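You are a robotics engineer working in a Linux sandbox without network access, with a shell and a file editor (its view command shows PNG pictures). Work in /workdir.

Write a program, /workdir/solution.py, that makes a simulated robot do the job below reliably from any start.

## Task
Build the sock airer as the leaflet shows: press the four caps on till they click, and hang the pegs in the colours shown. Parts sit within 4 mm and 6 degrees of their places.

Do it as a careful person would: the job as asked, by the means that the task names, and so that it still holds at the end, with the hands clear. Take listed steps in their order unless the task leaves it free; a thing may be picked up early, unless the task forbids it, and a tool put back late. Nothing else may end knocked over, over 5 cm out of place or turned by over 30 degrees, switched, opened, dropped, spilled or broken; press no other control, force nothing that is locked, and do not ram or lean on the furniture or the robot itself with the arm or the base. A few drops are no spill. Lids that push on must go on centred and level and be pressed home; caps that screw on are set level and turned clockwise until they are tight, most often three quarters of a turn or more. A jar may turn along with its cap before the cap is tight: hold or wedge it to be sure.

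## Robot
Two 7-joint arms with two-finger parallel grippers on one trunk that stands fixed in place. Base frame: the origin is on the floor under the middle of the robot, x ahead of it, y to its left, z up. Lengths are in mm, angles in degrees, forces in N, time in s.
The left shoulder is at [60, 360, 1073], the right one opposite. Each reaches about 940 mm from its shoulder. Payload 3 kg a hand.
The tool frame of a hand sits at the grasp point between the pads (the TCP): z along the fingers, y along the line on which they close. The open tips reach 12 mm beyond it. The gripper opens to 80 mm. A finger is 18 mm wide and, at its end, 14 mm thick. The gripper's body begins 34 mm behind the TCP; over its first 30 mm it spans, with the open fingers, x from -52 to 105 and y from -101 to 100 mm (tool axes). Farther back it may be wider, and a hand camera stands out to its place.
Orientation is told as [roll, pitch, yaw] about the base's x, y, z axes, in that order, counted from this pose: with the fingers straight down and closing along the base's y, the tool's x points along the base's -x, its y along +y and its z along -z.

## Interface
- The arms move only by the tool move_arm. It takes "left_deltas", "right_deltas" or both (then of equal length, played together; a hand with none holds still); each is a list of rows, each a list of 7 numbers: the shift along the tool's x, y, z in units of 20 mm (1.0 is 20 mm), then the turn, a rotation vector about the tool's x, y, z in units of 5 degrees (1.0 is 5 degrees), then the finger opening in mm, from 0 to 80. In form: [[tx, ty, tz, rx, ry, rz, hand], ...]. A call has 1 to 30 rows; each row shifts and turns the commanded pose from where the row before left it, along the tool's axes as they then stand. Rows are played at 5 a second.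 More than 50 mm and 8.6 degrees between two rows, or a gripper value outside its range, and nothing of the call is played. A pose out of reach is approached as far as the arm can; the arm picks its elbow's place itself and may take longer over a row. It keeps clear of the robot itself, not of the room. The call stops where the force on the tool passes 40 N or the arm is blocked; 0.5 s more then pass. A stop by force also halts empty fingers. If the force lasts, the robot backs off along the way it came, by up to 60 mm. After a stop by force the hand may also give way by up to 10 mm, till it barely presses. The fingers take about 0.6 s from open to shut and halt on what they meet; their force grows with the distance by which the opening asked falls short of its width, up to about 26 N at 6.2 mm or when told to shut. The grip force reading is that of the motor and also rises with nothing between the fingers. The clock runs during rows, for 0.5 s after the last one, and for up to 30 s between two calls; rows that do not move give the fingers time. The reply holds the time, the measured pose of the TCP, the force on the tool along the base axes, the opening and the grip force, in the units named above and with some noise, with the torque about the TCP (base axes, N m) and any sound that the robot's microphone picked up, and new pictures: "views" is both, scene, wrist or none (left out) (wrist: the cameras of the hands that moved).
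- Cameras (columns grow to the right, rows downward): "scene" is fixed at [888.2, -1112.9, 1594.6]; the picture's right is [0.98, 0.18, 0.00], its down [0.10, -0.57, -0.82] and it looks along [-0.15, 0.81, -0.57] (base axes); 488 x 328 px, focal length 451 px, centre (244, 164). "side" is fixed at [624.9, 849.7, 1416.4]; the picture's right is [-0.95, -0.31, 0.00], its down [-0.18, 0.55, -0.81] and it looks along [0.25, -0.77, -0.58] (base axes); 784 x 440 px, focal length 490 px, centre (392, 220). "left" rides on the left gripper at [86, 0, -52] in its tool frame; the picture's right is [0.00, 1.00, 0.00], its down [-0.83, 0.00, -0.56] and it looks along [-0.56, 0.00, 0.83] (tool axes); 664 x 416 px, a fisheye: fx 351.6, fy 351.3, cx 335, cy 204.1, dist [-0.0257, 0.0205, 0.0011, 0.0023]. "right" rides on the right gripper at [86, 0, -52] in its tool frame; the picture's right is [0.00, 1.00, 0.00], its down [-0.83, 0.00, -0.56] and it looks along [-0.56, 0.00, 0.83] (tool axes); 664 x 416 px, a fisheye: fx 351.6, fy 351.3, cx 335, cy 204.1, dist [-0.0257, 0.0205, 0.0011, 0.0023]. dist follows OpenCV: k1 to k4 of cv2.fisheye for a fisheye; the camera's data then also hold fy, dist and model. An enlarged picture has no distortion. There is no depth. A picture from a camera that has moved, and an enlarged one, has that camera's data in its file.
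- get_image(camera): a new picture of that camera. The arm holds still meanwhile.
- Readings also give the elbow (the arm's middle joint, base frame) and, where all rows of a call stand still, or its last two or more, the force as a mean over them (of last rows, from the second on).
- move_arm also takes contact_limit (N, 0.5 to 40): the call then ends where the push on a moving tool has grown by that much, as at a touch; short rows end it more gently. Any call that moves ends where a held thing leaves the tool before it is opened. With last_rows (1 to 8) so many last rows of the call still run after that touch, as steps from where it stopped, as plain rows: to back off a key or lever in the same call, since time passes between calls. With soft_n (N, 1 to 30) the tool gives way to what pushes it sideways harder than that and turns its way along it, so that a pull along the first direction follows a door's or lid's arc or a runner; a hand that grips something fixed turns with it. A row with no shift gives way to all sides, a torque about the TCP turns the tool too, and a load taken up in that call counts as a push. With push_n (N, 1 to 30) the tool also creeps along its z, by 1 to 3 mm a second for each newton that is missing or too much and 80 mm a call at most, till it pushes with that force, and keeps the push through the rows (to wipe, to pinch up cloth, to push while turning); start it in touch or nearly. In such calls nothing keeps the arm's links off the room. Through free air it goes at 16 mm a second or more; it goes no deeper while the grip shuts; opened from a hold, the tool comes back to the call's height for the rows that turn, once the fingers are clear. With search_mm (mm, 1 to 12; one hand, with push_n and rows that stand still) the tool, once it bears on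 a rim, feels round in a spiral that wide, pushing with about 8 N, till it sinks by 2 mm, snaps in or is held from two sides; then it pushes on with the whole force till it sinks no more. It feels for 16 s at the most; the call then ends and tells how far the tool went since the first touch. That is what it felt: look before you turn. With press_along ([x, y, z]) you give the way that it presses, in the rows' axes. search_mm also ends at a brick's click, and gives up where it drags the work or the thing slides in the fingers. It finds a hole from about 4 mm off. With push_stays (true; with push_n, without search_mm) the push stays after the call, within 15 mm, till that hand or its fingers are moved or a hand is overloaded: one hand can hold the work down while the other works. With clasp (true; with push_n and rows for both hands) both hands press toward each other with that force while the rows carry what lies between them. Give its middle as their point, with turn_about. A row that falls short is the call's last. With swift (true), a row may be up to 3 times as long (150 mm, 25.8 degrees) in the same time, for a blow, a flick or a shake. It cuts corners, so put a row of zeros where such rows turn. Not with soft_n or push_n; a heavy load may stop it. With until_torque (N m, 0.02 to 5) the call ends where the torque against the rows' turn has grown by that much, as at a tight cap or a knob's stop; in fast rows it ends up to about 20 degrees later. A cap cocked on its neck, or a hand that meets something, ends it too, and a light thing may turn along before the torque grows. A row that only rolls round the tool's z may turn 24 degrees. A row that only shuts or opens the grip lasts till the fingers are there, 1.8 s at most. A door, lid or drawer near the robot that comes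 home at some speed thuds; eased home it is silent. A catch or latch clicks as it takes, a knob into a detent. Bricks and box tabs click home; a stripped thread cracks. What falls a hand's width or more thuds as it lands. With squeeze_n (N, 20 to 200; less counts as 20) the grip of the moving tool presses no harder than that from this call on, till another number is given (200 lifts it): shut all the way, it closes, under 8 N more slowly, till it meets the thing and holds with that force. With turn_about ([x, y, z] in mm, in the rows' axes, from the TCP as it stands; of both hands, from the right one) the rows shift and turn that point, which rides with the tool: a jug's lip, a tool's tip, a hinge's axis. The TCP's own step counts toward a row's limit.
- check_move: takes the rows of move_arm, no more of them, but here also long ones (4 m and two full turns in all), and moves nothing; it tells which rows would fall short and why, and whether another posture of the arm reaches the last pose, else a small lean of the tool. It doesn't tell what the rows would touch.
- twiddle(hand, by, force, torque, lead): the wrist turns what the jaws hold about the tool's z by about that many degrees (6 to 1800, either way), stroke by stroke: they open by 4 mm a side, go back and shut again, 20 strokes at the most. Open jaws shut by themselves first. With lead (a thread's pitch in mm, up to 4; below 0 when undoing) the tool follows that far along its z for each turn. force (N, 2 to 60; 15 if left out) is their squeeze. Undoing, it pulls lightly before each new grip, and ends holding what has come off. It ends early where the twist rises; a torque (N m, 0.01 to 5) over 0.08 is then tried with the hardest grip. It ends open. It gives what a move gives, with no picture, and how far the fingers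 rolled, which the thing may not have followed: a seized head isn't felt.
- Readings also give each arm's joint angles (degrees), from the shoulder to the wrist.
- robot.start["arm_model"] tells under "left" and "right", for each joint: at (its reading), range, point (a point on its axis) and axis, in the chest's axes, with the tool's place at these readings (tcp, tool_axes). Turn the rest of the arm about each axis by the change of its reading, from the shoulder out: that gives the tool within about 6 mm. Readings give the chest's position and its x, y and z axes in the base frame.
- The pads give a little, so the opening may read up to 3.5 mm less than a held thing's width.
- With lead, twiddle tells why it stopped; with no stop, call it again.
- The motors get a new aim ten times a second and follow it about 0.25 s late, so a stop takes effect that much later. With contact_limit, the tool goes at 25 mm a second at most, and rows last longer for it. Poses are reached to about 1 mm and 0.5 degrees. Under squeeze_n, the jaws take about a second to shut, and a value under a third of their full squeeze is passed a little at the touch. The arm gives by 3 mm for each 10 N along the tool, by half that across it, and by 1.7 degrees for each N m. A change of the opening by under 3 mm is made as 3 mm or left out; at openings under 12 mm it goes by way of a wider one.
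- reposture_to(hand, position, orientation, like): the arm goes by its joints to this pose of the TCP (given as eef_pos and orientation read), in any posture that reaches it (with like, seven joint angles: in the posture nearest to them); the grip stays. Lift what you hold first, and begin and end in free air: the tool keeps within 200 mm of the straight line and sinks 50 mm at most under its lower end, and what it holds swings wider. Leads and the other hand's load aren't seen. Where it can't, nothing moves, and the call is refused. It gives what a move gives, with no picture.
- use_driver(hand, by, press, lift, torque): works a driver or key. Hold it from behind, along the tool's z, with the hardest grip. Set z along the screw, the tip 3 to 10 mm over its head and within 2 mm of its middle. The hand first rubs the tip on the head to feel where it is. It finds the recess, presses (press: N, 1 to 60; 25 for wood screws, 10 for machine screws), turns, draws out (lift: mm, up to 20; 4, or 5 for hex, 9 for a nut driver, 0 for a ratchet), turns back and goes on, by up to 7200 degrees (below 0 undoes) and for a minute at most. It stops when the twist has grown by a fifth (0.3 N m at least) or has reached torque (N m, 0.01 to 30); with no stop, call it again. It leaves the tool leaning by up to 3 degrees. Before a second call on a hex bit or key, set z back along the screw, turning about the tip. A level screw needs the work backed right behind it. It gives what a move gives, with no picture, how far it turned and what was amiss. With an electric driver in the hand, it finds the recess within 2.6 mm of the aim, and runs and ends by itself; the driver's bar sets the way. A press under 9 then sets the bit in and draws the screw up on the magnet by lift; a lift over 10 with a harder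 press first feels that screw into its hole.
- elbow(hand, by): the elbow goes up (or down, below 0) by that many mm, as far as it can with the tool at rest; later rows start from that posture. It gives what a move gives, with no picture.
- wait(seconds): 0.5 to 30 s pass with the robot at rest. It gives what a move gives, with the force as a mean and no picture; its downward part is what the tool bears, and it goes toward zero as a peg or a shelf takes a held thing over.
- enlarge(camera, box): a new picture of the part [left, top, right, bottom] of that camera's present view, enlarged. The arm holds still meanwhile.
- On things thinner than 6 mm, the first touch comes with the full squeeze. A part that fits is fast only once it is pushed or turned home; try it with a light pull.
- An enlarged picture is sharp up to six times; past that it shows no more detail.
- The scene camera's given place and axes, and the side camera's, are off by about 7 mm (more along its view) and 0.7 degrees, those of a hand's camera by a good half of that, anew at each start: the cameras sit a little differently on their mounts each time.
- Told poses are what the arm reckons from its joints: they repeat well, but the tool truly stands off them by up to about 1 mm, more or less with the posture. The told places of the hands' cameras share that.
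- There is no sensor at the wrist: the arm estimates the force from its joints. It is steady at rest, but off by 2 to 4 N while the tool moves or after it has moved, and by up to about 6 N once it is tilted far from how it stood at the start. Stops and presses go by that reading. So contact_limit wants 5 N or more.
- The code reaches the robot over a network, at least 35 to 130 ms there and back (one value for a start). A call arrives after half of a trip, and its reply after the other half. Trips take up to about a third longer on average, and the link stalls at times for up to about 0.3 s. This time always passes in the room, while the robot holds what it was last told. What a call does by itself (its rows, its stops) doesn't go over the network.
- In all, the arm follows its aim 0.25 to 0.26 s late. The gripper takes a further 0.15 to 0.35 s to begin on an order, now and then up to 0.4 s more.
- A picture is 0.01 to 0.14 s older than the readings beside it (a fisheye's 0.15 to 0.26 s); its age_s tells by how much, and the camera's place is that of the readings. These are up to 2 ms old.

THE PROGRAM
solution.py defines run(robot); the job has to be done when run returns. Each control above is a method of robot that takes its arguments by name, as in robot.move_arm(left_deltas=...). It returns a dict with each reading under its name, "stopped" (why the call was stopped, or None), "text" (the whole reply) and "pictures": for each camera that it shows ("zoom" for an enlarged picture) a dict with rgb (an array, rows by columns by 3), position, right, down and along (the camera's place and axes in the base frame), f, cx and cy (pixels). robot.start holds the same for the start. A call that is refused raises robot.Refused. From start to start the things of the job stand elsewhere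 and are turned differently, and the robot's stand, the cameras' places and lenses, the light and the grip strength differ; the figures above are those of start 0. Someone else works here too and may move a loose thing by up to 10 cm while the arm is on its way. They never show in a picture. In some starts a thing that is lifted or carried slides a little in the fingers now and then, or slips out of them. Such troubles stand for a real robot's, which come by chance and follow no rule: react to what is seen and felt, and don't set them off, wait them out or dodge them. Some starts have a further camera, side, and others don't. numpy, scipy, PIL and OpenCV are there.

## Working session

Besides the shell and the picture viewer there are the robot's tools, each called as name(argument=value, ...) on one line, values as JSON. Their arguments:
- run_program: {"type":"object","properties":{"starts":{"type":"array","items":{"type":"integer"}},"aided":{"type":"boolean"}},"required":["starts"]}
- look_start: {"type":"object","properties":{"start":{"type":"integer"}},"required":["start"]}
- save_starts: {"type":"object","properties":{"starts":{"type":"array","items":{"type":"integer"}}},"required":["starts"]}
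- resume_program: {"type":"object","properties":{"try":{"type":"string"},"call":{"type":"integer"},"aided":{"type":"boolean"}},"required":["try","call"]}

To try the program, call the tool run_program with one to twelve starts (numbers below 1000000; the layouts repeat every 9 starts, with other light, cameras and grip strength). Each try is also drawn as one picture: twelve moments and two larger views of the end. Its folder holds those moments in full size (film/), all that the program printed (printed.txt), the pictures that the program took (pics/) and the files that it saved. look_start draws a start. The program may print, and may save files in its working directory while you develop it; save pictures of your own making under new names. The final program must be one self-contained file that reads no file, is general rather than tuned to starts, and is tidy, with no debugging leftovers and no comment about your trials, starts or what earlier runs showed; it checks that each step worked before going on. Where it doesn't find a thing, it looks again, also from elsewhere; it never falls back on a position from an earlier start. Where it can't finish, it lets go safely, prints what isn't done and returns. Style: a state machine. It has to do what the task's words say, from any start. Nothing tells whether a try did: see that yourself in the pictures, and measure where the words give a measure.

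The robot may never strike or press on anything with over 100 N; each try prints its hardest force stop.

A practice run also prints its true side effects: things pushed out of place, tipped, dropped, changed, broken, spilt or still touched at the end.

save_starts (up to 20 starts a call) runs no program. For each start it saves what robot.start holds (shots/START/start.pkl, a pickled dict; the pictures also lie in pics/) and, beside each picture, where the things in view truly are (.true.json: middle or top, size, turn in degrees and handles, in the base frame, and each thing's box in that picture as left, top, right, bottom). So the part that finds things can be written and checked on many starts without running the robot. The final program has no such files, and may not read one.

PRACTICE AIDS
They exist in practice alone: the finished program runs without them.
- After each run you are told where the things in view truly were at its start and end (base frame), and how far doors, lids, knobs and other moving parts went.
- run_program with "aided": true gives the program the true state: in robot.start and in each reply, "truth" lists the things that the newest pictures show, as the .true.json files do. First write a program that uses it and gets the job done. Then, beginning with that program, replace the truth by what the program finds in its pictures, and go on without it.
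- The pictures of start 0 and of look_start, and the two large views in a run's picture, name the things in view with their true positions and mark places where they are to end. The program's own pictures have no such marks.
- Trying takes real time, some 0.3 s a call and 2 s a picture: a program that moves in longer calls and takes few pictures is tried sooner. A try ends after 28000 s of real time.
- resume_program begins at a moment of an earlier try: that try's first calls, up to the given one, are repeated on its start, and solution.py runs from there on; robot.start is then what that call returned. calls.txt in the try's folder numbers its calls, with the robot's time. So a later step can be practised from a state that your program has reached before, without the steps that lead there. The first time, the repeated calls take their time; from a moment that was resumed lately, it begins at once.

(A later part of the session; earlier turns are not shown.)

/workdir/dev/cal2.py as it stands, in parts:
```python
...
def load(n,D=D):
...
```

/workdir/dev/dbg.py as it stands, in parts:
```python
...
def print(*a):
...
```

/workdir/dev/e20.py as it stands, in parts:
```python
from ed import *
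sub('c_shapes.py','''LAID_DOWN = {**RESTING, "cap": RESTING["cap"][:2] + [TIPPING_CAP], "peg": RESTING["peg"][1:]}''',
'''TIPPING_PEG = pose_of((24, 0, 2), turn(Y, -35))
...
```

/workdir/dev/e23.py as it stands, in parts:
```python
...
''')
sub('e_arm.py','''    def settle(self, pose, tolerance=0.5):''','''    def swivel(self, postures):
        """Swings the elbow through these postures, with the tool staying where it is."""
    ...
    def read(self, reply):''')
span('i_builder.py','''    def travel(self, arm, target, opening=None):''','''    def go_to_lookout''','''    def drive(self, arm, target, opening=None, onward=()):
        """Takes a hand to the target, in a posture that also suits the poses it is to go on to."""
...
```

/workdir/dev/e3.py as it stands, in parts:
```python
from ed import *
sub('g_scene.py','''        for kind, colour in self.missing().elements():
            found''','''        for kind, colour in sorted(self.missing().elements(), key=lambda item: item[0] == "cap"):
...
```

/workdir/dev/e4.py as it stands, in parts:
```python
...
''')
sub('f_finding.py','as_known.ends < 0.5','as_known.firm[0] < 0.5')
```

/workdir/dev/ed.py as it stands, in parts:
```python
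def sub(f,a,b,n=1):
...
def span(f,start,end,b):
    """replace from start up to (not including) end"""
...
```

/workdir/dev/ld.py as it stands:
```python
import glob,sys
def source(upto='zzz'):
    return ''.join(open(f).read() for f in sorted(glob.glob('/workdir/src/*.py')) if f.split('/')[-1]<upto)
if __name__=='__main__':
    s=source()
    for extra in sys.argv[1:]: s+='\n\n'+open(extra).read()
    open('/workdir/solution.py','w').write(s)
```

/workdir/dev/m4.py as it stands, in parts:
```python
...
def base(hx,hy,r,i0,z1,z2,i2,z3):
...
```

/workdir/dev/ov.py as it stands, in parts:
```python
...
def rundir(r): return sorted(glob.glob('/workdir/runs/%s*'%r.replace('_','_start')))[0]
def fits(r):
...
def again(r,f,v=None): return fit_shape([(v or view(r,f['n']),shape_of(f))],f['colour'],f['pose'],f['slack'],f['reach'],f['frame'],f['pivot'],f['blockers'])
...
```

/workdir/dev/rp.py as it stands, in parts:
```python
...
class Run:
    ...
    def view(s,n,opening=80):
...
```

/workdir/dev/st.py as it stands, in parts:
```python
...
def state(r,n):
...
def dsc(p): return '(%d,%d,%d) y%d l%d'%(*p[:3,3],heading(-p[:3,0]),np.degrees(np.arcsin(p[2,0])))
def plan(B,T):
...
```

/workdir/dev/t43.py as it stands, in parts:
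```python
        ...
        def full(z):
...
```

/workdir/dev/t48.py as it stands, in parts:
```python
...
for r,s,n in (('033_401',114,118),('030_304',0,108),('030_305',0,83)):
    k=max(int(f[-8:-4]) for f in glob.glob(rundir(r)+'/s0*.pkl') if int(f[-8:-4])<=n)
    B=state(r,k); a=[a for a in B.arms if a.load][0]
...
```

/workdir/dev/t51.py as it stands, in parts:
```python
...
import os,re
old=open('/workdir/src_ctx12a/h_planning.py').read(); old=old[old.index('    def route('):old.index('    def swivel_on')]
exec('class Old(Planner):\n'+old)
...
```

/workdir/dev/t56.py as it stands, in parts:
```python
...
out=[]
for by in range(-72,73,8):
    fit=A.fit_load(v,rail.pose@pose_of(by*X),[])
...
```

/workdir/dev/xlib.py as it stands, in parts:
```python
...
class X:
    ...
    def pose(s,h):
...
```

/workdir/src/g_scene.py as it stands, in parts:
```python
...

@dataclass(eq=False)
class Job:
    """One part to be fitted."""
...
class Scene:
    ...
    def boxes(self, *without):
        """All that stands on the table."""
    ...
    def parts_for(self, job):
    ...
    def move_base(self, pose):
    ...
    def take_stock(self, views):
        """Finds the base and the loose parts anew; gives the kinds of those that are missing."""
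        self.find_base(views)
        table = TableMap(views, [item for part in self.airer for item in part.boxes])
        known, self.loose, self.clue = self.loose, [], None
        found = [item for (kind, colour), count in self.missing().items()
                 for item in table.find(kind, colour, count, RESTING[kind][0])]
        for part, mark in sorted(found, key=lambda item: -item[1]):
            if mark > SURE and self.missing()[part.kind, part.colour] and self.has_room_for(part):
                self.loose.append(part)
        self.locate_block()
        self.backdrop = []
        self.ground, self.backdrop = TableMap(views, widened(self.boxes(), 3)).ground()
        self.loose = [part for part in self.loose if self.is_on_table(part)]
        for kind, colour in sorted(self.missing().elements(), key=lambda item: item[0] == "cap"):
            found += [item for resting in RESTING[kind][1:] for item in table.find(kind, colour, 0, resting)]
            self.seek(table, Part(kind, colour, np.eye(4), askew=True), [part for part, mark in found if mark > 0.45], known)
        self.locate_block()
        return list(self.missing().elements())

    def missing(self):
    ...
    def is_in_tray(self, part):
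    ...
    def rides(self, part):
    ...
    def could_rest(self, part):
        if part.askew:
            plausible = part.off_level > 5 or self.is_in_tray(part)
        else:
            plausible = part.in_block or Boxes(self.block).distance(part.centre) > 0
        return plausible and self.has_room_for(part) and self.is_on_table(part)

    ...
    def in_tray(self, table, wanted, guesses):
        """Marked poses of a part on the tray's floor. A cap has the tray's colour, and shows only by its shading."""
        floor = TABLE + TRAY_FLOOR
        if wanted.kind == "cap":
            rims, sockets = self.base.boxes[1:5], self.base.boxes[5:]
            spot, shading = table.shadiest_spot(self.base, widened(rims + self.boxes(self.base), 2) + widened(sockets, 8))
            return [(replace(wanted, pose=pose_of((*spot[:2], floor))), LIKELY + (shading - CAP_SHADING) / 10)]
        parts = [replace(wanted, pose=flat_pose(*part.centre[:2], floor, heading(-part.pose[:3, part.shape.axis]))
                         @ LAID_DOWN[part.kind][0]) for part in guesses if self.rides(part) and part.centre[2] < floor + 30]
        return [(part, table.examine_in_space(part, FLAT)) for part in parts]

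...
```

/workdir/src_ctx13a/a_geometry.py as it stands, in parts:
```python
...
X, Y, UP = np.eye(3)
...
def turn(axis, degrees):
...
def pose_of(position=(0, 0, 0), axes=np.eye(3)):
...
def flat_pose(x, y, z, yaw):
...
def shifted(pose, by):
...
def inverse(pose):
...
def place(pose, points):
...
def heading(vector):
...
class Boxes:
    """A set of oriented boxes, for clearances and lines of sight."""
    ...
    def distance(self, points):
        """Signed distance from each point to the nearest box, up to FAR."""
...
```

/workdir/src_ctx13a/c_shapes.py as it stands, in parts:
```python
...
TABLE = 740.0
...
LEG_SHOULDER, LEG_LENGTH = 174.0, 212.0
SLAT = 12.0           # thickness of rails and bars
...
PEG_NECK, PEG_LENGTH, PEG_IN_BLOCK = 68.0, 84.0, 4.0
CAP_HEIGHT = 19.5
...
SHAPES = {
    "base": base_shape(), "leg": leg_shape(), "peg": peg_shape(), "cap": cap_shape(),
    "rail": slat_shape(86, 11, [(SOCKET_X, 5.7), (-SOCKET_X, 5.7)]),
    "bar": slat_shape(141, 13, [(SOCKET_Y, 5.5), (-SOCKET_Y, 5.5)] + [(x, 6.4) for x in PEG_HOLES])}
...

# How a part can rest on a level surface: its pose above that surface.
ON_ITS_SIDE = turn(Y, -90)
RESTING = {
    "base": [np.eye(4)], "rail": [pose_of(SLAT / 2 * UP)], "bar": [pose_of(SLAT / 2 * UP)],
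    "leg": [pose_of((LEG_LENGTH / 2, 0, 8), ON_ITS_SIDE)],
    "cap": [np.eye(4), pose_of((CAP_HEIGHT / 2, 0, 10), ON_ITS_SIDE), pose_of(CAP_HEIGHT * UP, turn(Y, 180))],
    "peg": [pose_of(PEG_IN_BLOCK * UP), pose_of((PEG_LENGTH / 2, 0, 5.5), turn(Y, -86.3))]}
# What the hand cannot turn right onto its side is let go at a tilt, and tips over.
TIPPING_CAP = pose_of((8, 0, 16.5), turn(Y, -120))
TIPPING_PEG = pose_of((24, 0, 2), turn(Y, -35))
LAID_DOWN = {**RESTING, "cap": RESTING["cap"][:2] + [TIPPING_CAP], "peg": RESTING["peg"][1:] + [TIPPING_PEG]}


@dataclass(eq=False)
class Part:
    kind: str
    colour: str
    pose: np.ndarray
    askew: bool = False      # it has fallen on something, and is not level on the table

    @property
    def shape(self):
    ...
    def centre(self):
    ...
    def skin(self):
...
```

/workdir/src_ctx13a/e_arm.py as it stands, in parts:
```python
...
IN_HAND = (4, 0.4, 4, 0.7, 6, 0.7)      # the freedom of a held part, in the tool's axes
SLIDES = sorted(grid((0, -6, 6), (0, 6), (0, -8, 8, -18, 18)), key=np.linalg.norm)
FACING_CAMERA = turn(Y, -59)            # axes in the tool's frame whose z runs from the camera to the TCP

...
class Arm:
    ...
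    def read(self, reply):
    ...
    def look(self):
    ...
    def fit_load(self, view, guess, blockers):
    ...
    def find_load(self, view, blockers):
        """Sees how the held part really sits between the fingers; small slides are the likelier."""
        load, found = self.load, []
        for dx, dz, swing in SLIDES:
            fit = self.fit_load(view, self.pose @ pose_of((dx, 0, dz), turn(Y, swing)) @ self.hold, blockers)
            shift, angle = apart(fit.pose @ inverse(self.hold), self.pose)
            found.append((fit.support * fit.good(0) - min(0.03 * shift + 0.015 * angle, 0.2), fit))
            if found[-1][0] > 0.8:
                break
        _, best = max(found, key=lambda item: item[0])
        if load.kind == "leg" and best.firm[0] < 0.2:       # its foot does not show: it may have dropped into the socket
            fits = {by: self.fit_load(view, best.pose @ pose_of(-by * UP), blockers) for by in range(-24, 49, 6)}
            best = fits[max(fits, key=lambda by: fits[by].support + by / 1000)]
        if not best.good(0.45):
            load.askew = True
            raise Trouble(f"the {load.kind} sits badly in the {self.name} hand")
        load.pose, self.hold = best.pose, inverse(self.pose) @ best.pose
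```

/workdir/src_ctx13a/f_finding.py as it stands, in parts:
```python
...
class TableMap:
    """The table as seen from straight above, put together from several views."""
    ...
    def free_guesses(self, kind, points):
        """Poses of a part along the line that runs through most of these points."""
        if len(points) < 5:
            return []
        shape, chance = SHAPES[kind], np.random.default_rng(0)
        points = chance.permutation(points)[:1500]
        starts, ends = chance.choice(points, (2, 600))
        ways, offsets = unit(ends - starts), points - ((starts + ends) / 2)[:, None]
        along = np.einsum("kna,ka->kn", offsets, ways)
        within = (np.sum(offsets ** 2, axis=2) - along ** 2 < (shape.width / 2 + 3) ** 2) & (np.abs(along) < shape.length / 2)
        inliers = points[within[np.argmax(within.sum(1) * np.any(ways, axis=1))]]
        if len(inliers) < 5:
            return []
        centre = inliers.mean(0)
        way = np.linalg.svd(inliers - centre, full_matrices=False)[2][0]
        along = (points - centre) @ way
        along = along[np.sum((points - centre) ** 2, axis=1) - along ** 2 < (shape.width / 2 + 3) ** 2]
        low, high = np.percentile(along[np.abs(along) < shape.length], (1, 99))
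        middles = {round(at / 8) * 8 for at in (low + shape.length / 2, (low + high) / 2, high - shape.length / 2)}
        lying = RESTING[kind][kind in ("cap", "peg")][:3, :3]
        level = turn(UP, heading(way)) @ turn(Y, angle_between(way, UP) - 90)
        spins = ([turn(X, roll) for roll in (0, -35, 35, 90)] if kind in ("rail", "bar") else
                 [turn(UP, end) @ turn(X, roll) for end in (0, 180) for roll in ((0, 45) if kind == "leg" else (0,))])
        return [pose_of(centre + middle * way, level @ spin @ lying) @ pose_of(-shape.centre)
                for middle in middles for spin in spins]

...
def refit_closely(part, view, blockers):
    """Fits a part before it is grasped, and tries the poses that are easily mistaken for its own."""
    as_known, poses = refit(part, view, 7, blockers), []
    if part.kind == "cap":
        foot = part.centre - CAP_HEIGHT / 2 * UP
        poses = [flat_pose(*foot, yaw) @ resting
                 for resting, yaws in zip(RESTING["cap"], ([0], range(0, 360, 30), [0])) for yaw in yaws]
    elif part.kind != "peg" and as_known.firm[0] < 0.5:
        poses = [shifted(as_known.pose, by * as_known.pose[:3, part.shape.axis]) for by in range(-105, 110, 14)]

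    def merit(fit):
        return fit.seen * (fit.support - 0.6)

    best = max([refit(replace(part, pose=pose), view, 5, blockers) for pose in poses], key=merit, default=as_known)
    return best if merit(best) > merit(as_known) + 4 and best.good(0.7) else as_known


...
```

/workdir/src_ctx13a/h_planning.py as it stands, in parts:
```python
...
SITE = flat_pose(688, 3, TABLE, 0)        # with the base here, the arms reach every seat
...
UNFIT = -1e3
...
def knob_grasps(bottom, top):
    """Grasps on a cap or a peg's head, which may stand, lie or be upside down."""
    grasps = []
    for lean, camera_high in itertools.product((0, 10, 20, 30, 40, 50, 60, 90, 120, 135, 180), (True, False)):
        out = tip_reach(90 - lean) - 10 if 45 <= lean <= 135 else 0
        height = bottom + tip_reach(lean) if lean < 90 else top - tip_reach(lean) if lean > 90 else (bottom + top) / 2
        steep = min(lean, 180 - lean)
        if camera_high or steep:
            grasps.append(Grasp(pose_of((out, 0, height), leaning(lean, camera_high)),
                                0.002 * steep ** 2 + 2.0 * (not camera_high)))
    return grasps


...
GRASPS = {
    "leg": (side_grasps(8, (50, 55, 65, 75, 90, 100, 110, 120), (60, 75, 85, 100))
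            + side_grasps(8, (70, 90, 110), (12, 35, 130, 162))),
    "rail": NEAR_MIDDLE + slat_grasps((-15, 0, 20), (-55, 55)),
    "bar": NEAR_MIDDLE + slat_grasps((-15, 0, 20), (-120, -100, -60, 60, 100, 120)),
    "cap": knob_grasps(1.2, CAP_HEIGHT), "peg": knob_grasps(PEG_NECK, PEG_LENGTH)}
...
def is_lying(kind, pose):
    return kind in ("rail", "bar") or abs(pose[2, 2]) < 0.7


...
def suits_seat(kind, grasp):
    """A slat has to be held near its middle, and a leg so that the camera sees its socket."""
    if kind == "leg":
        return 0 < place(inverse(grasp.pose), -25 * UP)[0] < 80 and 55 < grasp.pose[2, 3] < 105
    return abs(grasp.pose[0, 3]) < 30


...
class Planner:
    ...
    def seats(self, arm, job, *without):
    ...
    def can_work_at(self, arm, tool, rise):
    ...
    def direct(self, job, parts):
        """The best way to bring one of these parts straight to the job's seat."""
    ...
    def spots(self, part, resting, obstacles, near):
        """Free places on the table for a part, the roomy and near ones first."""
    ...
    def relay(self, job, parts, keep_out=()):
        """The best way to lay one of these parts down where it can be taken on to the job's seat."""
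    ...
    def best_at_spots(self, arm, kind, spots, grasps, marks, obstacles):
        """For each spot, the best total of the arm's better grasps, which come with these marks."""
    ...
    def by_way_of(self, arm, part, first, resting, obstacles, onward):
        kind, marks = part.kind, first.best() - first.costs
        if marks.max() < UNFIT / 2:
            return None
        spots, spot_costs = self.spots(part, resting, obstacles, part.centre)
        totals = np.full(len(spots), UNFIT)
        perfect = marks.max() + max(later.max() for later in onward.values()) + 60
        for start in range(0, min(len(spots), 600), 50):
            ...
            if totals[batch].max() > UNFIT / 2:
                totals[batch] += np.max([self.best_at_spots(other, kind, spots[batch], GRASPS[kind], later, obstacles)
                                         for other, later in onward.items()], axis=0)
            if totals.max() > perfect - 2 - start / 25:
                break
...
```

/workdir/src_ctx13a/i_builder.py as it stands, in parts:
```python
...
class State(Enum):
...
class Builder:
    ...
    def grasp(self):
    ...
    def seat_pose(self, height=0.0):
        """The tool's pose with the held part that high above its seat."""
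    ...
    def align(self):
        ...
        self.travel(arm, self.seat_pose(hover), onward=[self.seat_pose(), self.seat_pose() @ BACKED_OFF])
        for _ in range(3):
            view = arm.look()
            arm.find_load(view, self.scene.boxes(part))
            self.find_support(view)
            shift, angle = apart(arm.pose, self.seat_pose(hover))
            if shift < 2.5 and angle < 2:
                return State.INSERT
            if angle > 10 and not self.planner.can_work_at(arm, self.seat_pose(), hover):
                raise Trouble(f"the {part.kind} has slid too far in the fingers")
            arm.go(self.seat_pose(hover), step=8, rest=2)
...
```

View /workdir/view/a.png

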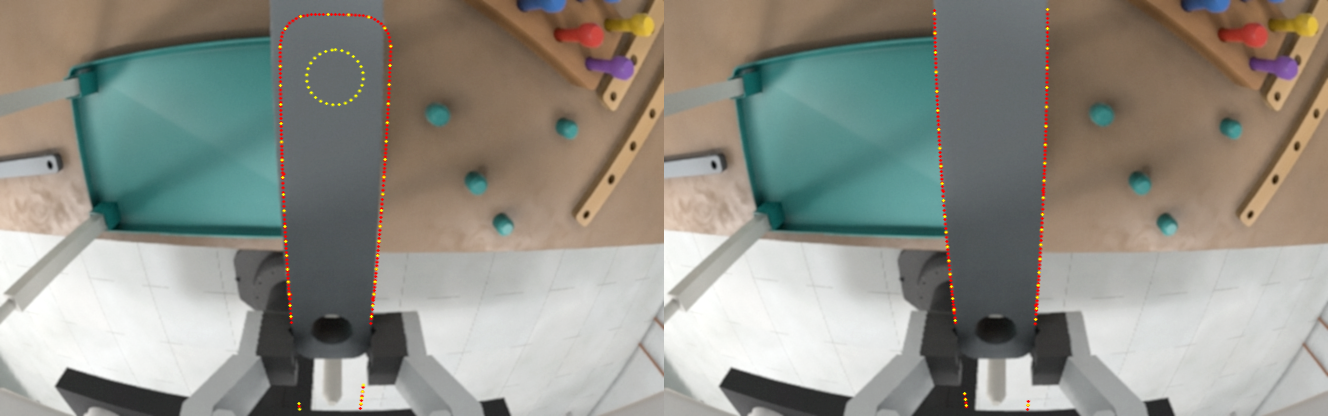

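```bash
cd /workdir/dev; sed -i 's/range(-72,73,8)/range(56,105,4)/' t56.py; OMP_NUM_THREADS=1 python3 t56.py; cat > t57.py <<'EOF'
from st import *
import os
for d in sorted(glob.glob('/workdir/runs/03[03]_start*')):
    r=d.split('/')[-1].replace('start','')
    best={}
    for f in fits(r):
        if f['state']=='align' and f['kind'] in ('rail','bar','leg') and f['slack']==IN_HAND and f['fit'][1]>best.get(f['n'],{'fit':(0,0)})['fit'][1]: best[f['n']]=f
    out=[]
    for n,f in best.items():
        g=again(r,f); out.append('%s%.2f/%.2f'%(f['kind'][0],g.support,g.firm[0])+('(#%d)'%n if g.firm[0]<.5 else ''))
    print(r,*out,flush=True)
EOF
OMP_NUM_THREADS=1 python3 t57.py
```

```text
right calib 0.97 [-2.1  0.3  2.2]
left calib 1.00 [-3.  -0.8  1.6]
56 0.80/244 [0.16 0.91 0.25 0.99 0.8  1.  ] [48.67  0.86  0.91] [-0.1  -0.76  1.42]
60 0.77/252 [0.03 0.93 0.06 0.99 0.5  1.  ] [58.34  1.09  0.89] [-0.11 -1.29  1.44]
64 0.78/252 [0.1  0.93 0.09 0.99 0.54 1.  ] [66.67  1.3   1.1 ] [-0.1  -1.33  1.43]
68 0.78/253 [0.17 0.92 0.14 0.99 0.69 1.  ] [71.18  1.41  1.22] [-0.06 -1.35  1.45]
72 0.78/253 [0.18 0.91 0.15 0.99 0.87 1.  ] [71.82  1.43  1.19] [-0.13 -1.08  1.43]
76 0.94/253 [0.93 0.95 0.9  0.99 0.99 1.  ] [78.98  1.63  1.38] [ 0.02 -1.3   1.47]
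80 0.94/253 [0.93 0.95 0.9  0.99 1.   1.  ] [79.04  1.63  1.37] [ 0.   -1.26  1.47]
84 0.94/252 [0.93 0.94 0.9  0.99 1.   1.  ] [79.2   1.62  1.35] [-0.01 -1.13  1.46]
88 0.78/254 [0.13 0.92 0.16 0.99 0.91 1.  ] [87.52  1.81  1.47] [-0.17 -1.04  1.43]
92 0.79/249 [0.2  0.92 0.16 0.99 0.89 1.  ] [89.46  1.86  1.57] [-0.16 -1.22  1.43]
96 0.77/243 [0.21 0.89 0.29 0.98 0.82 1.  ] [97.    2.08  1.98] [-0.12 -1.64  1.47]
100 0.76/242 [0.18 0.88 0.29 0.97 0.74 0.99] [96.96  2.08  1.99] [-0.11 -1.68  1.48]
104 0.77/243 [0.2  0.89 0.28 0.97 0.66 0.99] [97.15  2.07  1.89] [-0.12 -1.48  1.46]
030_300 l0.98/0.93 l0.70/0.89 l0.73/0.88 l0.83/0.93 l0.79/0.92 r0.80/0.37(#214) r0.86/0.46(#216) r0.94/0.83 r0.94/0.88 b0.81/0.34(#258) b0.98/0.96 b0.98/0.98
030_301 l0.97/0.86 l0.96/0.93 l0.94/0.86 l0.94/0.90 l0.95/0.89 l0.87/0.90 r0.86/0.37(#259) r0.95/0.59 b0.94/0.85 b0.95/0.65
030_302 l0.98/0.93 l0.98/0.92 l0.97/0.93 l0.96/0.93 l0.95/0.90 l0.92/0.90 l0.90/0.93 r0.93/0.84 r0.92/0.76 r0.91/0.77 r0.90/0.80 b0.94/0.89 b0.93/0.89 b0.91/0.99
030_303 l0.98/0.88 l0.87/0.89 l0.84/0.92 l0.87/0.86 l0.86/0.89 l0.93/0.89 l0.81/0.89 l0.81/0.88 l0.82/0.89 l0.80/0.86 r0.88/0.84 r0.94/0.80 b0.86/0.57 b0.98/0.98
030_304 l0.93/0.37(#108) l0.99/0.91 l0.96/0.93 l0.93/0.86 l0.96/0.86 l0.96/0.89 l0.96/0.86 l0.97/0.86 l0.93/0.85 r0.88/0.74 r0.94/0.68 b0.80/0.30(#296) b0.80/0.30(#298) b1.00/1.00
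030_305 l0.94/0.46(#83) l0.95/0.69 l0.95/0.90 l0.85/0.86 l0.82/0.92 r0.88/0.71 r0.95/0.75 r0.95/0.79 b0.92/0.81 b0.97/0.92
030_306 l0.98/1.00 l0.99/0.98 l0.97/0.97 l0.95/0.89 l0.90/0.91 r0.90/0.40(#317) r0.92/0.89 b0.91/0.88 b0.99/0.97 b0.99/0.98
030_307 l0.97/0.85 l0.96/0.84 l0.99/0.93 l0.95/0.89 l0.96/0.86 l0.96/0.86 r0.87/0.42(#211) r0.94/0.91 b0.76/0.27(#256) b0.75/0.27(#258) b1.00/1.00
030_308 l0.97/0.87 l0.96/0.86 l0.97/0.87 l0.97/0.87 l0.94/0.82 r0.90/0.62 r0.96/0.69 r0.96/0.67 b0.91/0.88 b0.98/0.93 b0.98/0.95
030_309 l0.97/0.90 l0.96/0.86 l0.87/0.87 l0.87/0.86 l0.89/0.90 l0.88/0.90 l0.87/0.86 l0.89/0.90 l0.80/0.91 r0.87/0.41(#234) r0.93/0.68 b0.85/0.52 b0.85/0.51 b0.99/0.98
030_310 l0.98/0.93 l0.98/0.93 l0.98/0.93 l0.99/1.00 l0.91/0.87 l0.94/0.90 l0.92/0.79 l0.94/0.94 r0.90/0.77 r0.96/0.73 b0.78/0.28(#277) b0.80/0.29(#300) b0.80/0.29(#302)
030_311 l0.99/0.94 l0.99/0.94 l0.94/0.87 l0.94/0.90 l0.87/0.90 l0.82/0.70 l0.79/0.79 r0.92/0.94 r0.92/0.76 b0.92/0.85 b0.78/1.00
033_400 l0.96/0.78 l0.96/0.93 l0.95/0.89 l0.89/0.86 r0.88/0.73 r0.97/0.83 b0.95/0.93 b0.96/0.94
033_401 l0.98/0.89 l0.88/0.09(#118) l0.88/0.05(#120)
033_402 l0.97/0.87 l0.96/0.83 l0.93/0.90 l0.92/0.86 l0.90/0.90 l0.85/0.86 l0.84/0.91 r0.89/0.54 r0.97/0.70 b0.92/0.77 b0.86/0.93
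033_403 l0.97/0.86 l0.95/0.90 l0.96/0.90 l0.97/0.90 l0.76/0.87 l0.80/0.88 r0.94/0.99 r0.94/0.57 b0.79/0.31(#278) b0.78/0.31(#280) b0.99/1.00 b0.99/1.00
033_404 l0.97/0.87 l0.93/0.85 l0.94/0.90 l0.94/0.90 l0.93/0.87 r0.86/0.76 r0.91/0.84 b0.79/0.28(#246) b1.00/1.00
033_405 l0.94/0.95 l0.93/0.91 l0.95/0.93 l0.96/0.98 l0.93/0.95 l0.96/0.95 r0.91/0.60 r0.92/0.64 b0.93/0.85 b1.00/1.00 b1.00/1.00
033_406 l0.99/0.94 l0.98/0.94 l0.99/0.97 l0.99/0.97 l0.96/0.88 l0.95/0.87 r0.94/0.96
033_407 l0.98/0.89 l0.99/0.97 l0.96/0.90 l0.96/0.90 l0.97/0.90 l0.93/0.85 r0.89/0.85 r0.86/0.46(#238) r0.97/0.81 b0.97/0.94 b0.99/0.93 b0.98/0.93
033_408 l0.98/0.90 l0.97/0.88 l0.96/0.87 l0.97/0.90 l0.96/0.88 l0.96/0.88 l0.80/0.84 r0.89/0.77 b0.90/1.00 b0.92/0.98 b0.98/0.96 b0.99/1.00
033_409 l0.95/0.87
033_410 l0.99/0.92 l0.99/0.92 l0.91/0.86 l0.92/0.87 l0.96/0.89 l0.96/0.89 l0.94/0.89 l0.97/0.89 l0.89/0.85 l0.89/0.89 r0.86/0.53 r0.94/0.81 b0.79/0.27(#324) b0.92/0.98
033_411 l0.99/0.80 l0.98/0.85 l0.97/0.81 l0.93/0.90 l0.97/0.93 l0.94/0.88 l0.86/0.89 r0.83/0.77 r0.95/0.78 b0.93/0.85 b0.99/1.00 b0.99/1.00
```

```bash
cd /workdir/dev; cat > t58.py <<'EOF'
from rp import *
np.set_printoptions(precision=2,suppress=True)
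R=Run('036_500')
print(dsc(R.tool(528)))
ims=[]
for n in (537,539,542):
    tool=R.tool(n); v=R.view(n,19.3); print(n,dsc(tool))
    ims.append(cv2.resize(v.rgb[200:416,200:470,::-1].astype(np.uint8),None,fx=1.8,fy=1.8,interpolation=cv2.INTER_CUBIC))
cv2.imwrite('/workdir/view/a.png',np.clip(np.hstack(ims)*1.5,0,255).astype(np.uint8))
EOF
OMP_NUM_THREADS=1 python3 t58.py; grep -h "PLAN.* cap\|PLAN.* peg" ../runs/030_start*/log.txt | grep -v SPOT | awk '{print $3,$(NF-4)}' | sort | uniq -c
```

```text
right calib 0.97 [-2.1  0.3  2.2]
left calib 1.00 [-3.  -0.8  1.6]
(697,-368,798) y179 l29
537 (758,128,992) y-164 l29
539 (761,126,991) y-164 l28
542 (760,126,992) y-164 l31
      2 cap l-19
      3 cap l-30
      2 cap l-59
     22 cap l0
      2 cap l19
      1 cap l29
     16 cap l30
      2 cap l50
      3 cap l9
      4 peg l-19
      2 peg l-50
      3 peg l-9
     17 peg l0
      4 peg l10
     18 peg l19
      5 peg l20
      1 peg l29
      7 peg l30
      5 peg l59
     32 peg l9
```

View /workdir/view/a.png

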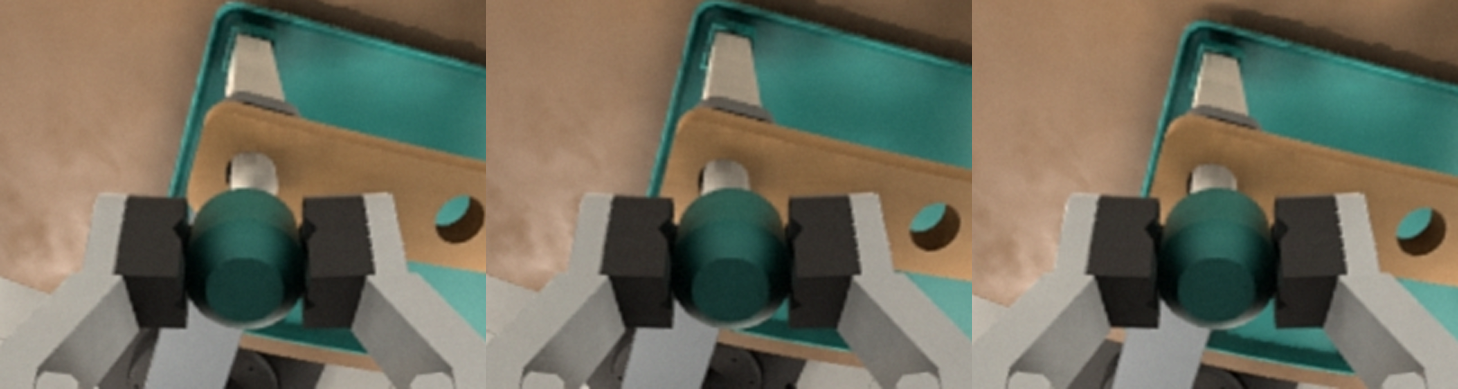

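```bash
cd /workdir/dev; ls ../runs/030_start300/s0*.pkl | tail -3; cat > t59.py <<'EOF'
from st import *
n=int(sorted(glob.glob(rundir('030_300')+'/s0*.pkl'))[-1][-8:-4])
B=state('030_300',n); S=B.scene; P=B.planner
S.move_base(SITE)
for j in S.jobs[8:]:
    part=j.part
    others=[k.part for k in S.jobs[S.jobs.index(j):] if k.part]
    for label,without in (('',others),('full',[part])):
      out=[]
      for arm in B.arms:
        h=P.seats(arm,j,*without)
        for g,m in zip(h.grasps,h.best()):
            l=np.degrees(np.arcsin(g.pose[2,0])); 
            if abs(l)>=39 and g.pose[2,2]<.1 and m>0: out.append('%s%d:%d'%(arm.name[0],round(l),m))
      print(j.name[:28].ljust(28),label.ljust(4),*out)
EOF
OMP_NUM_THREADS=1 python3 t59.py
```

```text
../runs/030_start300/s0695.pkl
../runs/030_start300/s0705.pkl
../runs/030_start300/s0715.pkl
far left cap                      r40:31 r-40:31 r50:31 r-50:31 r60:31 l40:31 l-40:31 l50:31 l-50:31 l60:31 l-60:31 l90:31 l-90:28
far left cap                 full r40:31 r-40:31 r50:31 r-50:27 r60:31 l40:31 l-40:31 l50:31 l-50:31 l60:31 l-60:31 l90:31 l-90:28
far right cap                     r40:31 r-40:31 r50:31 r-50:31 r60:31 r-60:31 r90:31 r-90:27 l40:31 l-40:31 l50:31 l-50:30 l60:31
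far right cap                full r40:31 r-40:31 r50:31 r-50:31 r60:31 r-60:31 r90:31 r-90:27 l40:31 l-40:30 l50:31 l-50:27 l60:31
near left cap                     r40:31 r-40:31 r50:31 r-50:31 r60:31 r-60:31 r90:31 l40:31 l-40:31 l50:31 l-50:31 l60:31 l-60:31 l90:31 l-90:31
near left cap                full r40:31 r-40:31 r50:31 r-50:31 r60:31 r-60:31 r90:31 l40:31 l-40:31 l50:31 l-50:31 l60:31 l-60:31 l90:31 l-90:31
near right cap                    r40:31 r-40:31 r50:31 r-50:31 r60:31 r-60:31 r90:31 r-90:31 l40:31 l-40:31 l50:31 l-50:31 l60:31 l-60:31 l90:31
near right cap               full r40:31 r-40:31 r50:31 r-50:31 r60:31 r-60:31 r90:31 r-90:31 l40:31 l-40:31 l50:31 l-50:31 l60:31 l-60:31 l90:31
purple peg 1 of the far bar       r40:31 r-40:31 r50:31 r-50:28 r60:31 l40:31 l-40:31 l50:31 l-50:31 l60:31 l-60:22
purple peg 1 of the far bar  full r40:31 r-40:31 r50:31 r-50:27 r60:29 l40:31 l-40:31 l50:31 l-50:31 l60:22
purple peg 2 of the far bar       r40:31 r-40:31 r50:31 r-50:27 r60:30 l40:31 l-40:31 l50:31 l-50:28 l60:31 l-60:24
purple peg 2 of the far bar  full r40:31 r-40:31 r50:31 r-50:27 r60:30 l40:31 l-40:31 l50:31 l-50:27 l60:31
blue peg 3 of the far bar         r40:31 r-40:31 r50:31 r-50:28 r60:31 l40:31 l-40:31 l50:31 l-50:25 l60:31
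blue peg 3 of the far bar    full r40:31 r-40:31 r50:31 r-50:28 r60:31 l40:31 l-40:31 l50:31 l-50:25 l60:30
blue peg 4 of the far bar         r40:31 r-40:31 r50:31 r-50:31 r60:28 l40:31 l-40:31 l50:31 l-50:28 l60:31
blue peg 4 of the far bar    full r40:31 r-40:31 r50:31 r-50:31 r60:28 l40:31 l-40:31 l50:31 l-50:27 l60:29
red peg 1 of the near bar         r40:31 r-40:31 r50:31 r-50:31 r60:31 r-60:31 l40:31 l-40:31 l50:31 l-50:31 l60:31
red peg 1 of the near bar    full r40:31 r-40:31 r50:31 r-50:31 r60:31 r-60:31 l40:31 l-40:31 l50:31 l-50:31 l60:31
red peg 2 of the near bar         r40:31 r-40:31 r50:31 r-50:31 r60:31 r-60:31 l40:31 l-40:31 l50:31 l-50:31 l60:31
red peg 2 of the near bar    full r40:31 r-40:31 r50:31 r-50:31 r60:31 r-60:31 l40:31 l-40:31 l50:31 l-50:31 l60:31
yellow peg 3 of the near bar      r40:31 r-40:31 r50:31 r-50:31 r60:31 r-60:27 l40:31 l-40:31 l50:31 l-50:31 l60:31 l-60:30
yellow peg 3 of the near bar full r40:31 r-40:31 r50:31 r-50:31 r60:31 r-60:27 l40:31 l-40:31 l50:31 l-50:31 l60:31 l-60:30
yellow peg 4 of the near bar      r40:31 r-40:31 r50:31 r-50:31 r60:31 l40:31 l-40:31 l50:31 l-50:31 l60:31 l-60:31
yellow peg 4 of the near bar full r40:31 r-40:31 r50:31 r-50:31 r60:31 l40:31 l-40:31 l50:31 l-50:31 l60:31 l-60:31
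```

```bash
cd /workdir/dev; sed -i "s#glob.glob('/workdir/src/\*.py')#glob.glob(os.environ.get('SRC','/workdir/src')+'/*.py')#; s/^import glob,sys/import glob,sys,os/" ld.py; cp -r ../src /tmp/src_old; python3 - <<'EOF' > cases.txt
import glob,re
for d in sorted(glob.glob('/workdir/runs/03[03]_start*')):
    L=open(d+'/log.txt').read().split('\n'); ns=[]; last=None
    for i,l in enumerate(L):
        if l.startswith('TAKE_STOCK'):
            t=' '.join(x for x in L[i+1:i+6] if 'FALLEN' in x or 'Not seen' in x)
            if 'askew' in t or 'Not seen' in t or 'FALLEN' in t:
                n=int(l.split('#')[1].split()[0]); ns.append(n)
    ns=ns[:6]
    if ns: print(d.split('/')[-1].replace('start','')+':'+','.join(map(str,ns)))
EOF
cat cases.txt; tr ',' '\n' < cases.txt | wc -l
(SRC=/tmp/src_old OMP_NUM_THREADS=1 python3 sb.py $(cat cases.txt) > /tmp/sb_old.txt 2>&1 &)
```

```text
030_300:561,568,583,590,605,612
030_303:82,477,484,502,508,520
030_306:267,273,553,560,576,582
030_308:138,144,504,511,520,527
030_311:20
033_400:135,141,620,627,636,643
033_402:701,707,729,735,754,760
033_403:464,486,512
033_404:363,370,504,510,538,586
033_405:504,510,537
033_406:262,268
033_408:110,116,136,142,229,235
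033_409:106,112,122,128,152,158
033_410:381,388,397,404,479,491
69
```

```bash
cd /workdir/dev; sleep 2; cat > /tmp/e.py <<'EOF'
from ed import *
span('c_shapes.py','# How a part can rest on a level surface','@dataclass(eq=False)\nclass Part','''# How a part can rest on a level surface: its pose above that surface.
ON_ITS_SIDE = turn(Y, -90)
LYING = {
    "rail": pose_of(SLAT / 2 * UP), "bar": pose_of(SLAT / 2 * UP), "leg": pose_of((LEG_LENGTH / 2, 0, 8), ON_ITS_SIDE),
    "cap": pose_of((CAP_HEIGHT / 2, 0, 10), ON_ITS_SIDE), "peg": pose_of((PEG_LENGTH / 2, 0, 5.5), turn(Y, -86.3))}
CAP_ON_ITS_CHAMFER = pose_of((6.5, 0, 19), turn(Y, -138))
CAP_UPSIDE_DOWN = pose_of(CAP_HEIGHT * UP, turn(Y, 180))
RESTING = {kind: [pose] for kind, pose in LYING.items()} | {
    "cap": [np.eye(4), LYING["cap"], CAP_ON_ITS_CHAMFER, CAP_UPSIDE_DOWN],
    "peg": [pose_of(PEG_IN_BLOCK * UP), LYING["peg"]]}
TIPPING_PEG = pose_of((24, 0, 2), turn(Y, -35))       # let go at this tilt, a peg tips over onto its side
LAID_DOWN = RESTING | {"cap": RESTING["cap"][:3], "peg": [LYING["peg"], TIPPING_PEG]}


def toppled(kind, pose, floor):
    """The part's pose if it lay on its side on that floor, pointing the same way."""
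    shape = SHAPES[kind]
    return flat_pose(*place(pose, shape.centre)[:2], floor, heading(-pose[:3, shape.axis])) @ LYING[kind]


''')
sub('f_finding.py','''        lying = RESTING[kind][kind in ("cap", "peg")][:3, :3]
''','')
sub('f_finding.py','level @ spin @ lying)','level @ spin @ LYING[kind][:3, :3])')
sub('f_finding.py','''        poses = [flat_pose(*foot, yaw) @ resting
                 for resting, yaws in zip(RESTING["cap"], ([0], range(0, 360, 30), [0])) for yaw in yaws]
''','''        poses = [flat_pose(*foot, yaw) @ resting
                 for resting in RESTING["cap"] for yaw in range(0, 360, 360 if abs(resting[2, 2]) > 0.9 else 30)]
''')
sub('f_finding.py','foot = part.centre - CAP_HEIGHT / 2 * UP','foot = part.centre - CAP_HEIGHT / 2 * UP if part.askew else (*part.centre[:2], TABLE)')
sub('g_scene.py','''        parts = [replace(wanted, pose=flat_pose(*part.centre[:2], floor, heading(-part.pose[:3, part.shape.axis]))
                         @ LAID_DOWN[part.kind][0]) for part in guesses if self.rides(part) and part.centre[2] < floor + 30]
''','''        parts = [replace(wanted, pose=toppled(part.kind, part.pose, floor))
                 for part in guesses if self.rides(part) and part.centre[2] < floor + 30]
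''')
sub('g_scene.py','''            plausible = part.off_level > 5 or self.is_in_tray(part)
''','''            gap = min(Boxes(self.boxes()).distance(part.skin).min(), part.skin[:, 2].min() - TABLE)
            plausible = gap < 10 and (part.off_level > 5 or self.is_in_tray(part))
''')
sub('g_scene.py','''        for kind, colour in sorted(self.missing().elements(), key=lambda item: item[0] == "cap"):
''','''        for kind, colour in sorted(self.missing().elements(), key=lambda item: item[0] == "cap"):
            table = TableMap(views, [item for part in self.airer + self.loose for item in part.boxes])
''')
sub('h_planning.py','(0, 10, 20, 30, 40, 50, 60, 90, 120, 135, 180)','(0, 10, 20, 30, 40, 50, 60, 70, 90, 120, 135, 180)')
sub('h_planning.py','abs(pose[2, 2]) < 0.7\n','abs(pose[2, 2]) < 0.77\n')
sub('h_planning.py','''    """A slat has to be held near its middle, and a leg so that the camera sees its socket."""
    if kind == "leg":
        return 0 < place(inverse(grasp.pose), -25 * UP)[0] < 80 and 55 < grasp.pose[2, 3] < 105
''','''    """A slat has to be held near its middle, and the other parts so that the camera looks down on the seat."""
    if kind == "leg":
        return 0 < place(inverse(grasp.pose), -25 * UP)[0] < 80 and 55 < grasp.pose[2, 3] < 105
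    if kind in ("cap", "peg"):
        return grasp.pose[2, 0] > -0.55
''')
sub('h_planning.py','''        totals = np.full(len(spots), UNFIT)
        perfect''','''        settling = np.eye(4) if resting[2, 2] > 0.9 else inverse(resting) @ toppled(kind, resting, 0)
        totals = np.full(len(spots), UNFIT)
        perfect''')
sub('h_planning.py','''                totals[batch] += np.max([self.best_at_spots(other, kind, spots[batch], GRASPS[kind], later, obstacles)
''','''                settled = spots[batch] @ settling
                totals[batch] += np.max([self.best_at_spots(other, kind, settled, GRASPS[kind], later, obstacles)
''')
sub('e_arm.py','''        if load.kind == "leg" and best.firm[0] < 0.2:       # its foot does not show: it may have dropped into the socket
            fits = {by: self.fit_load(view, best.pose @ pose_of(-by * UP), blockers) for by in range(-24, 49, 6)}
''','''        if load.kind in LENGTHWISE and best.firm[0] < 0.2:       # no end shows where it should
            way = -best.pose[:3, load.shape.axis]
            fits = {by: self.fit_load(view, shifted(best.pose, by * way), blockers) for by in LENGTHWISE[load.kind]}
''')
sub('e_arm.py','''            best = fits[max(fits, key=lambda by: fits[by].support + by / 1000)]
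''','''            sunk = 1e-3 * (load.kind == "leg")       # a leg's foot may be out of sight in its socket
            best = fits[max(fits, key=lambda by: fits[by].support + sunk * by)]
''')
sub('e_arm.py','''FACING_CAMERA =''','''LENGTHWISE = {"leg": range(-72, 49, 6), "rail": range(-102, 103, 6), "bar": range(-144, 145, 6)}       # longer slides
FACING_CAMERA =''')
sub('i_builder.py','''        for _ in range(3):
            view = arm.look()
            arm.find_load''','''        for leeway in (1, 1.5, 2.5):
            view = arm.look()
            arm.find_load''')
sub('i_builder.py','''            if shift < 2.5 and angle < 2:
                return State.INSERT
            if angle > 10 and not self.planner.can_work_at(arm, self.seat_pose(), hover):
''','''            if shift < 2.5 * leeway and angle < 2 * leeway:
                return State.INSERT
            off_middle = abs(inverse(arm.hold)[0, 3]) > 45
            if off_middle or (shift > 15 or angle > 10) and not self.planner.can_work_at(arm, self.seat_pose(), hover):
''')
EOF
PYTHONPATH=. python3 /tmp/e.py; grep -n 'RESTING\["base"\]\|RESTING\[' ../src/*.py; python3 --version; sed -i 's/^R=Run.*/R=Run("036_500")/' t55.py; OMP_NUM_THREADS=1 python3 t55.py | grep -v "^yellow\|^y2\|^block"
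```

```text
../src/c_shapes.py:188:LAID_DOWN = RESTING | {"cap": RESTING["cap"][:3], "peg": [LYING["peg"], TIPPING_PEG]}
../src/c_shapes.py:235:        return min(np.abs(self.core - place(resting, self.shape.core) - TABLE)[:, 2].max() for resting in RESTING[self.kind])
../src/f_finding.py:265:                 for resting in RESTING["cap"] for yaw in range(0, 360, 360 if abs(resting[2, 2]) > 0.9 else 30)]
../src/g_scene.py:150:                 for item in table.find(kind, colour, count, RESTING[kind][0])]
../src/g_scene.py:160:            found += [item for resting in RESTING[kind][1:] for item in table.find(kind, colour, 0, resting)]
../src/g_scene.py:205:            found = rest.find(wanted.kind, wanted.colour, 0, RESTING[wanted.kind][0])
Python 3.13.15
right calib 0.97 [-2.1  0.3  2.2]
left calib 1.00 [-3.  -0.8  1.6]
  ex 0.66 [ 835.94 -388.86  786.  ] [0. 0. 1.]
  ex 0.90 [ 850.69 -245.92  786.  ] [0. 0. 1.]
  sp 0.88 [ 835.6  -388.93  786.  ] [0. 0. 1.] False
  sp 0.43 [ 830.29 -389.26  821.86] [-0.63  0.26  0.74] True
  sp 0.68 [ 815.03 -374.9   840.96] [ 0.63 -0.43 -0.64] True
  sp 0.72 [ 855.84 -397.12  794.86] [-0.61  0.25  0.76] True
  sp 0.50 [ 838.52 -387.46  817.85] [ 0.68 -0.28 -0.67] True
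  sp 0.72 [ 856.97 -397.54  793.69] [-0.61  0.24  0.76] True
  sp 0.50 [ 856.4  -404.28  803.6 ] [ 0.58 -0.48 -0.65] True
  sp 0.72 [ 834.63 -388.74  786.6 ] [0.01 0.01 1.  ] True
[]
peg yellow [ 850.69 -245.92  786.  ] [0. 0. 1.] False
rail grey [ 748.75 -180.47  763.49] [ 0.5  -0.86 -0.14] True
peg yellow [ 835.6  -388.93  786.  ] [0. 0. 1.] False
  ex 0.38 [ 835.94 -388.86  786.  ] [0. 0. 1.]
  ex 0.88 [ 851.35 -246.69  786.  ] [0. 0. 1.]
  sp 0.87 [ 835.71 -389.03  786.  ] [0. 0. 1.] False
  sp 0.39 [ 845.92 -397.55  813.48] [ 0.6  -0.44 -0.66] True
  sp 0.78 [ 850.88 -401.37  793.62] [-0.47  0.38  0.8 ] True
  sp 0.73 [ 835.84 -389.04  787.05] [-0.03  0.02  1.  ] True
[]
peg yellow [ 851.35 -246.69  786.  ] [0. 0. 1.] False
rail grey [ 751.53 -180.06  759.8 ] [-0.5   0.85  0.14] True
peg yellow [ 835.71 -389.03  786.  ] [0. 0. 1.] False
```

```bash
cd /workdir/dev; cat > t60.py <<'EOF'
from rp import *
np.set_printoptions(precision=2,suppress=True)
R=Run('036_501')
B=state('030_300',715); S=B.scene; P=B.planner
S.move_base(flat_pose(687,1,TABLE,0)); S.loose=[]; S.block=[]
for j in S.jobs[11:]: j.part=None; j.done=False
for j in S.jobs[:11]: j.part.pose=S.base.pose@j.seat
def show():
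    for p in S.loose:
        if not p.in_block: print('  ',p.kind,p.colour,p.centre,p.pose[:3,p.shape.axis],p.askew)
def choose():
    job=S.next_job; parts=S.parts_for(job); t=time.process_time()
    print('   plan',plan(B,P.direct(job,parts) or P.relay(job,parts)),'%.0fs'%(time.process_time()-t))
for ns in ([463,465,468,470],[565,563,569,571],[486,488,491,494]):
    print(ns,S.take_stock([R.view(n) for n in ns])); show(); choose()
cap=[p for p in S.loose if p.kind=='cap'][0]
for n in (497,499,524,554,576):
    for name,pose in (('own',cap.pose),('side',flat_pose(*cap.centre[:2],TABLE,0)@LYING['cap'])):
        f=refit_closely(replace(cap,pose=pose),R.view(n,32),[])
        print(n,name,'%.2f/%d'%(f.support,f.seen),place(f.pose,cap.shape.centre),f.pose[:3,2])
print(S.take_stock([R.view(n) for n in (432,435,437,439,442,444)][2:])); show()
EOF
OMP_NUM_THREADS=1 python3 t60.py
```

```text
right calib 1.00 [ 0.2  4.4 -2.1]
left calib 0.97 [-2.6  3.9  1.6]
[463, 465, 468, 470] []
   cap teal [ 789.85 -231.9   749.75] [-0. -0.  1.] False
   peg purple [ 695.26 -268.49  748.21] [-0.89 -0.45  0.06] False
   plan right cap (789,-231,756) y149 l9 -> near right cap (611,-124,960) y119 l9 m42 o32/32 1s
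[565, 563, 569, 571] []
   cap teal [ 676.29 -350.13  749.75] [0. 0. 1.] False
   peg purple [ 694.15 -269.03  748.21] [-0.89 -0.45  0.06] False
   plan right cap (676,-350,755) y119 l0 -> near right cap (614,-124,959) y149 l0 m62 o32/32 2s
[486, 488, 491, 494] []
   cap teal [ 663.37 -349.53  749.75] [-0. -0.  1.] False
   peg purple [ 695.28 -268.06  748.21] [-0.89 -0.45  0.06] False
   plan right cap (663,-349,756) y89 l9 -> near right cap (611,-123,960) y89 l9 m62 o32/32 1s
497 own 0.85/80 [ 662.18 -349.01  751.75] [-0.2   0.64 -0.74]
497 side 0.85/80 [ 662.18 -349.01  751.75] [-0.2   0.64 -0.74]
499 own 0.88/48 [ 662.16 -350.13  751.75] [-0.18  0.65 -0.74]
499 side 0.88/48 [ 662.16 -350.13  751.75] [-0.18  0.65 -0.74]
524 own 0.78/79 [ 662.15 -347.95  751.75] [-0.25  0.62 -0.74]
524 side 0.78/79 [ 662.15 -347.95  751.75] [-0.25  0.62 -0.74]
554 own 0.90/48 [ 661.9  -348.21  751.75] [-0.03  0.67 -0.74]
554 side 0.90/48 [ 661.9  -348.21  751.75] [-0.03  0.67 -0.74]
576 own 0.19/43 [ 669.81 -349.44  749.75] [-0.  0.  1.]
576 side 0.22/49 [ 664.09 -350.61  750.  ] [-1.   -0.08  0.  ]
[]
   cap teal [ 789.94 -231.29  749.75] [-0. -0.  1.] False
```

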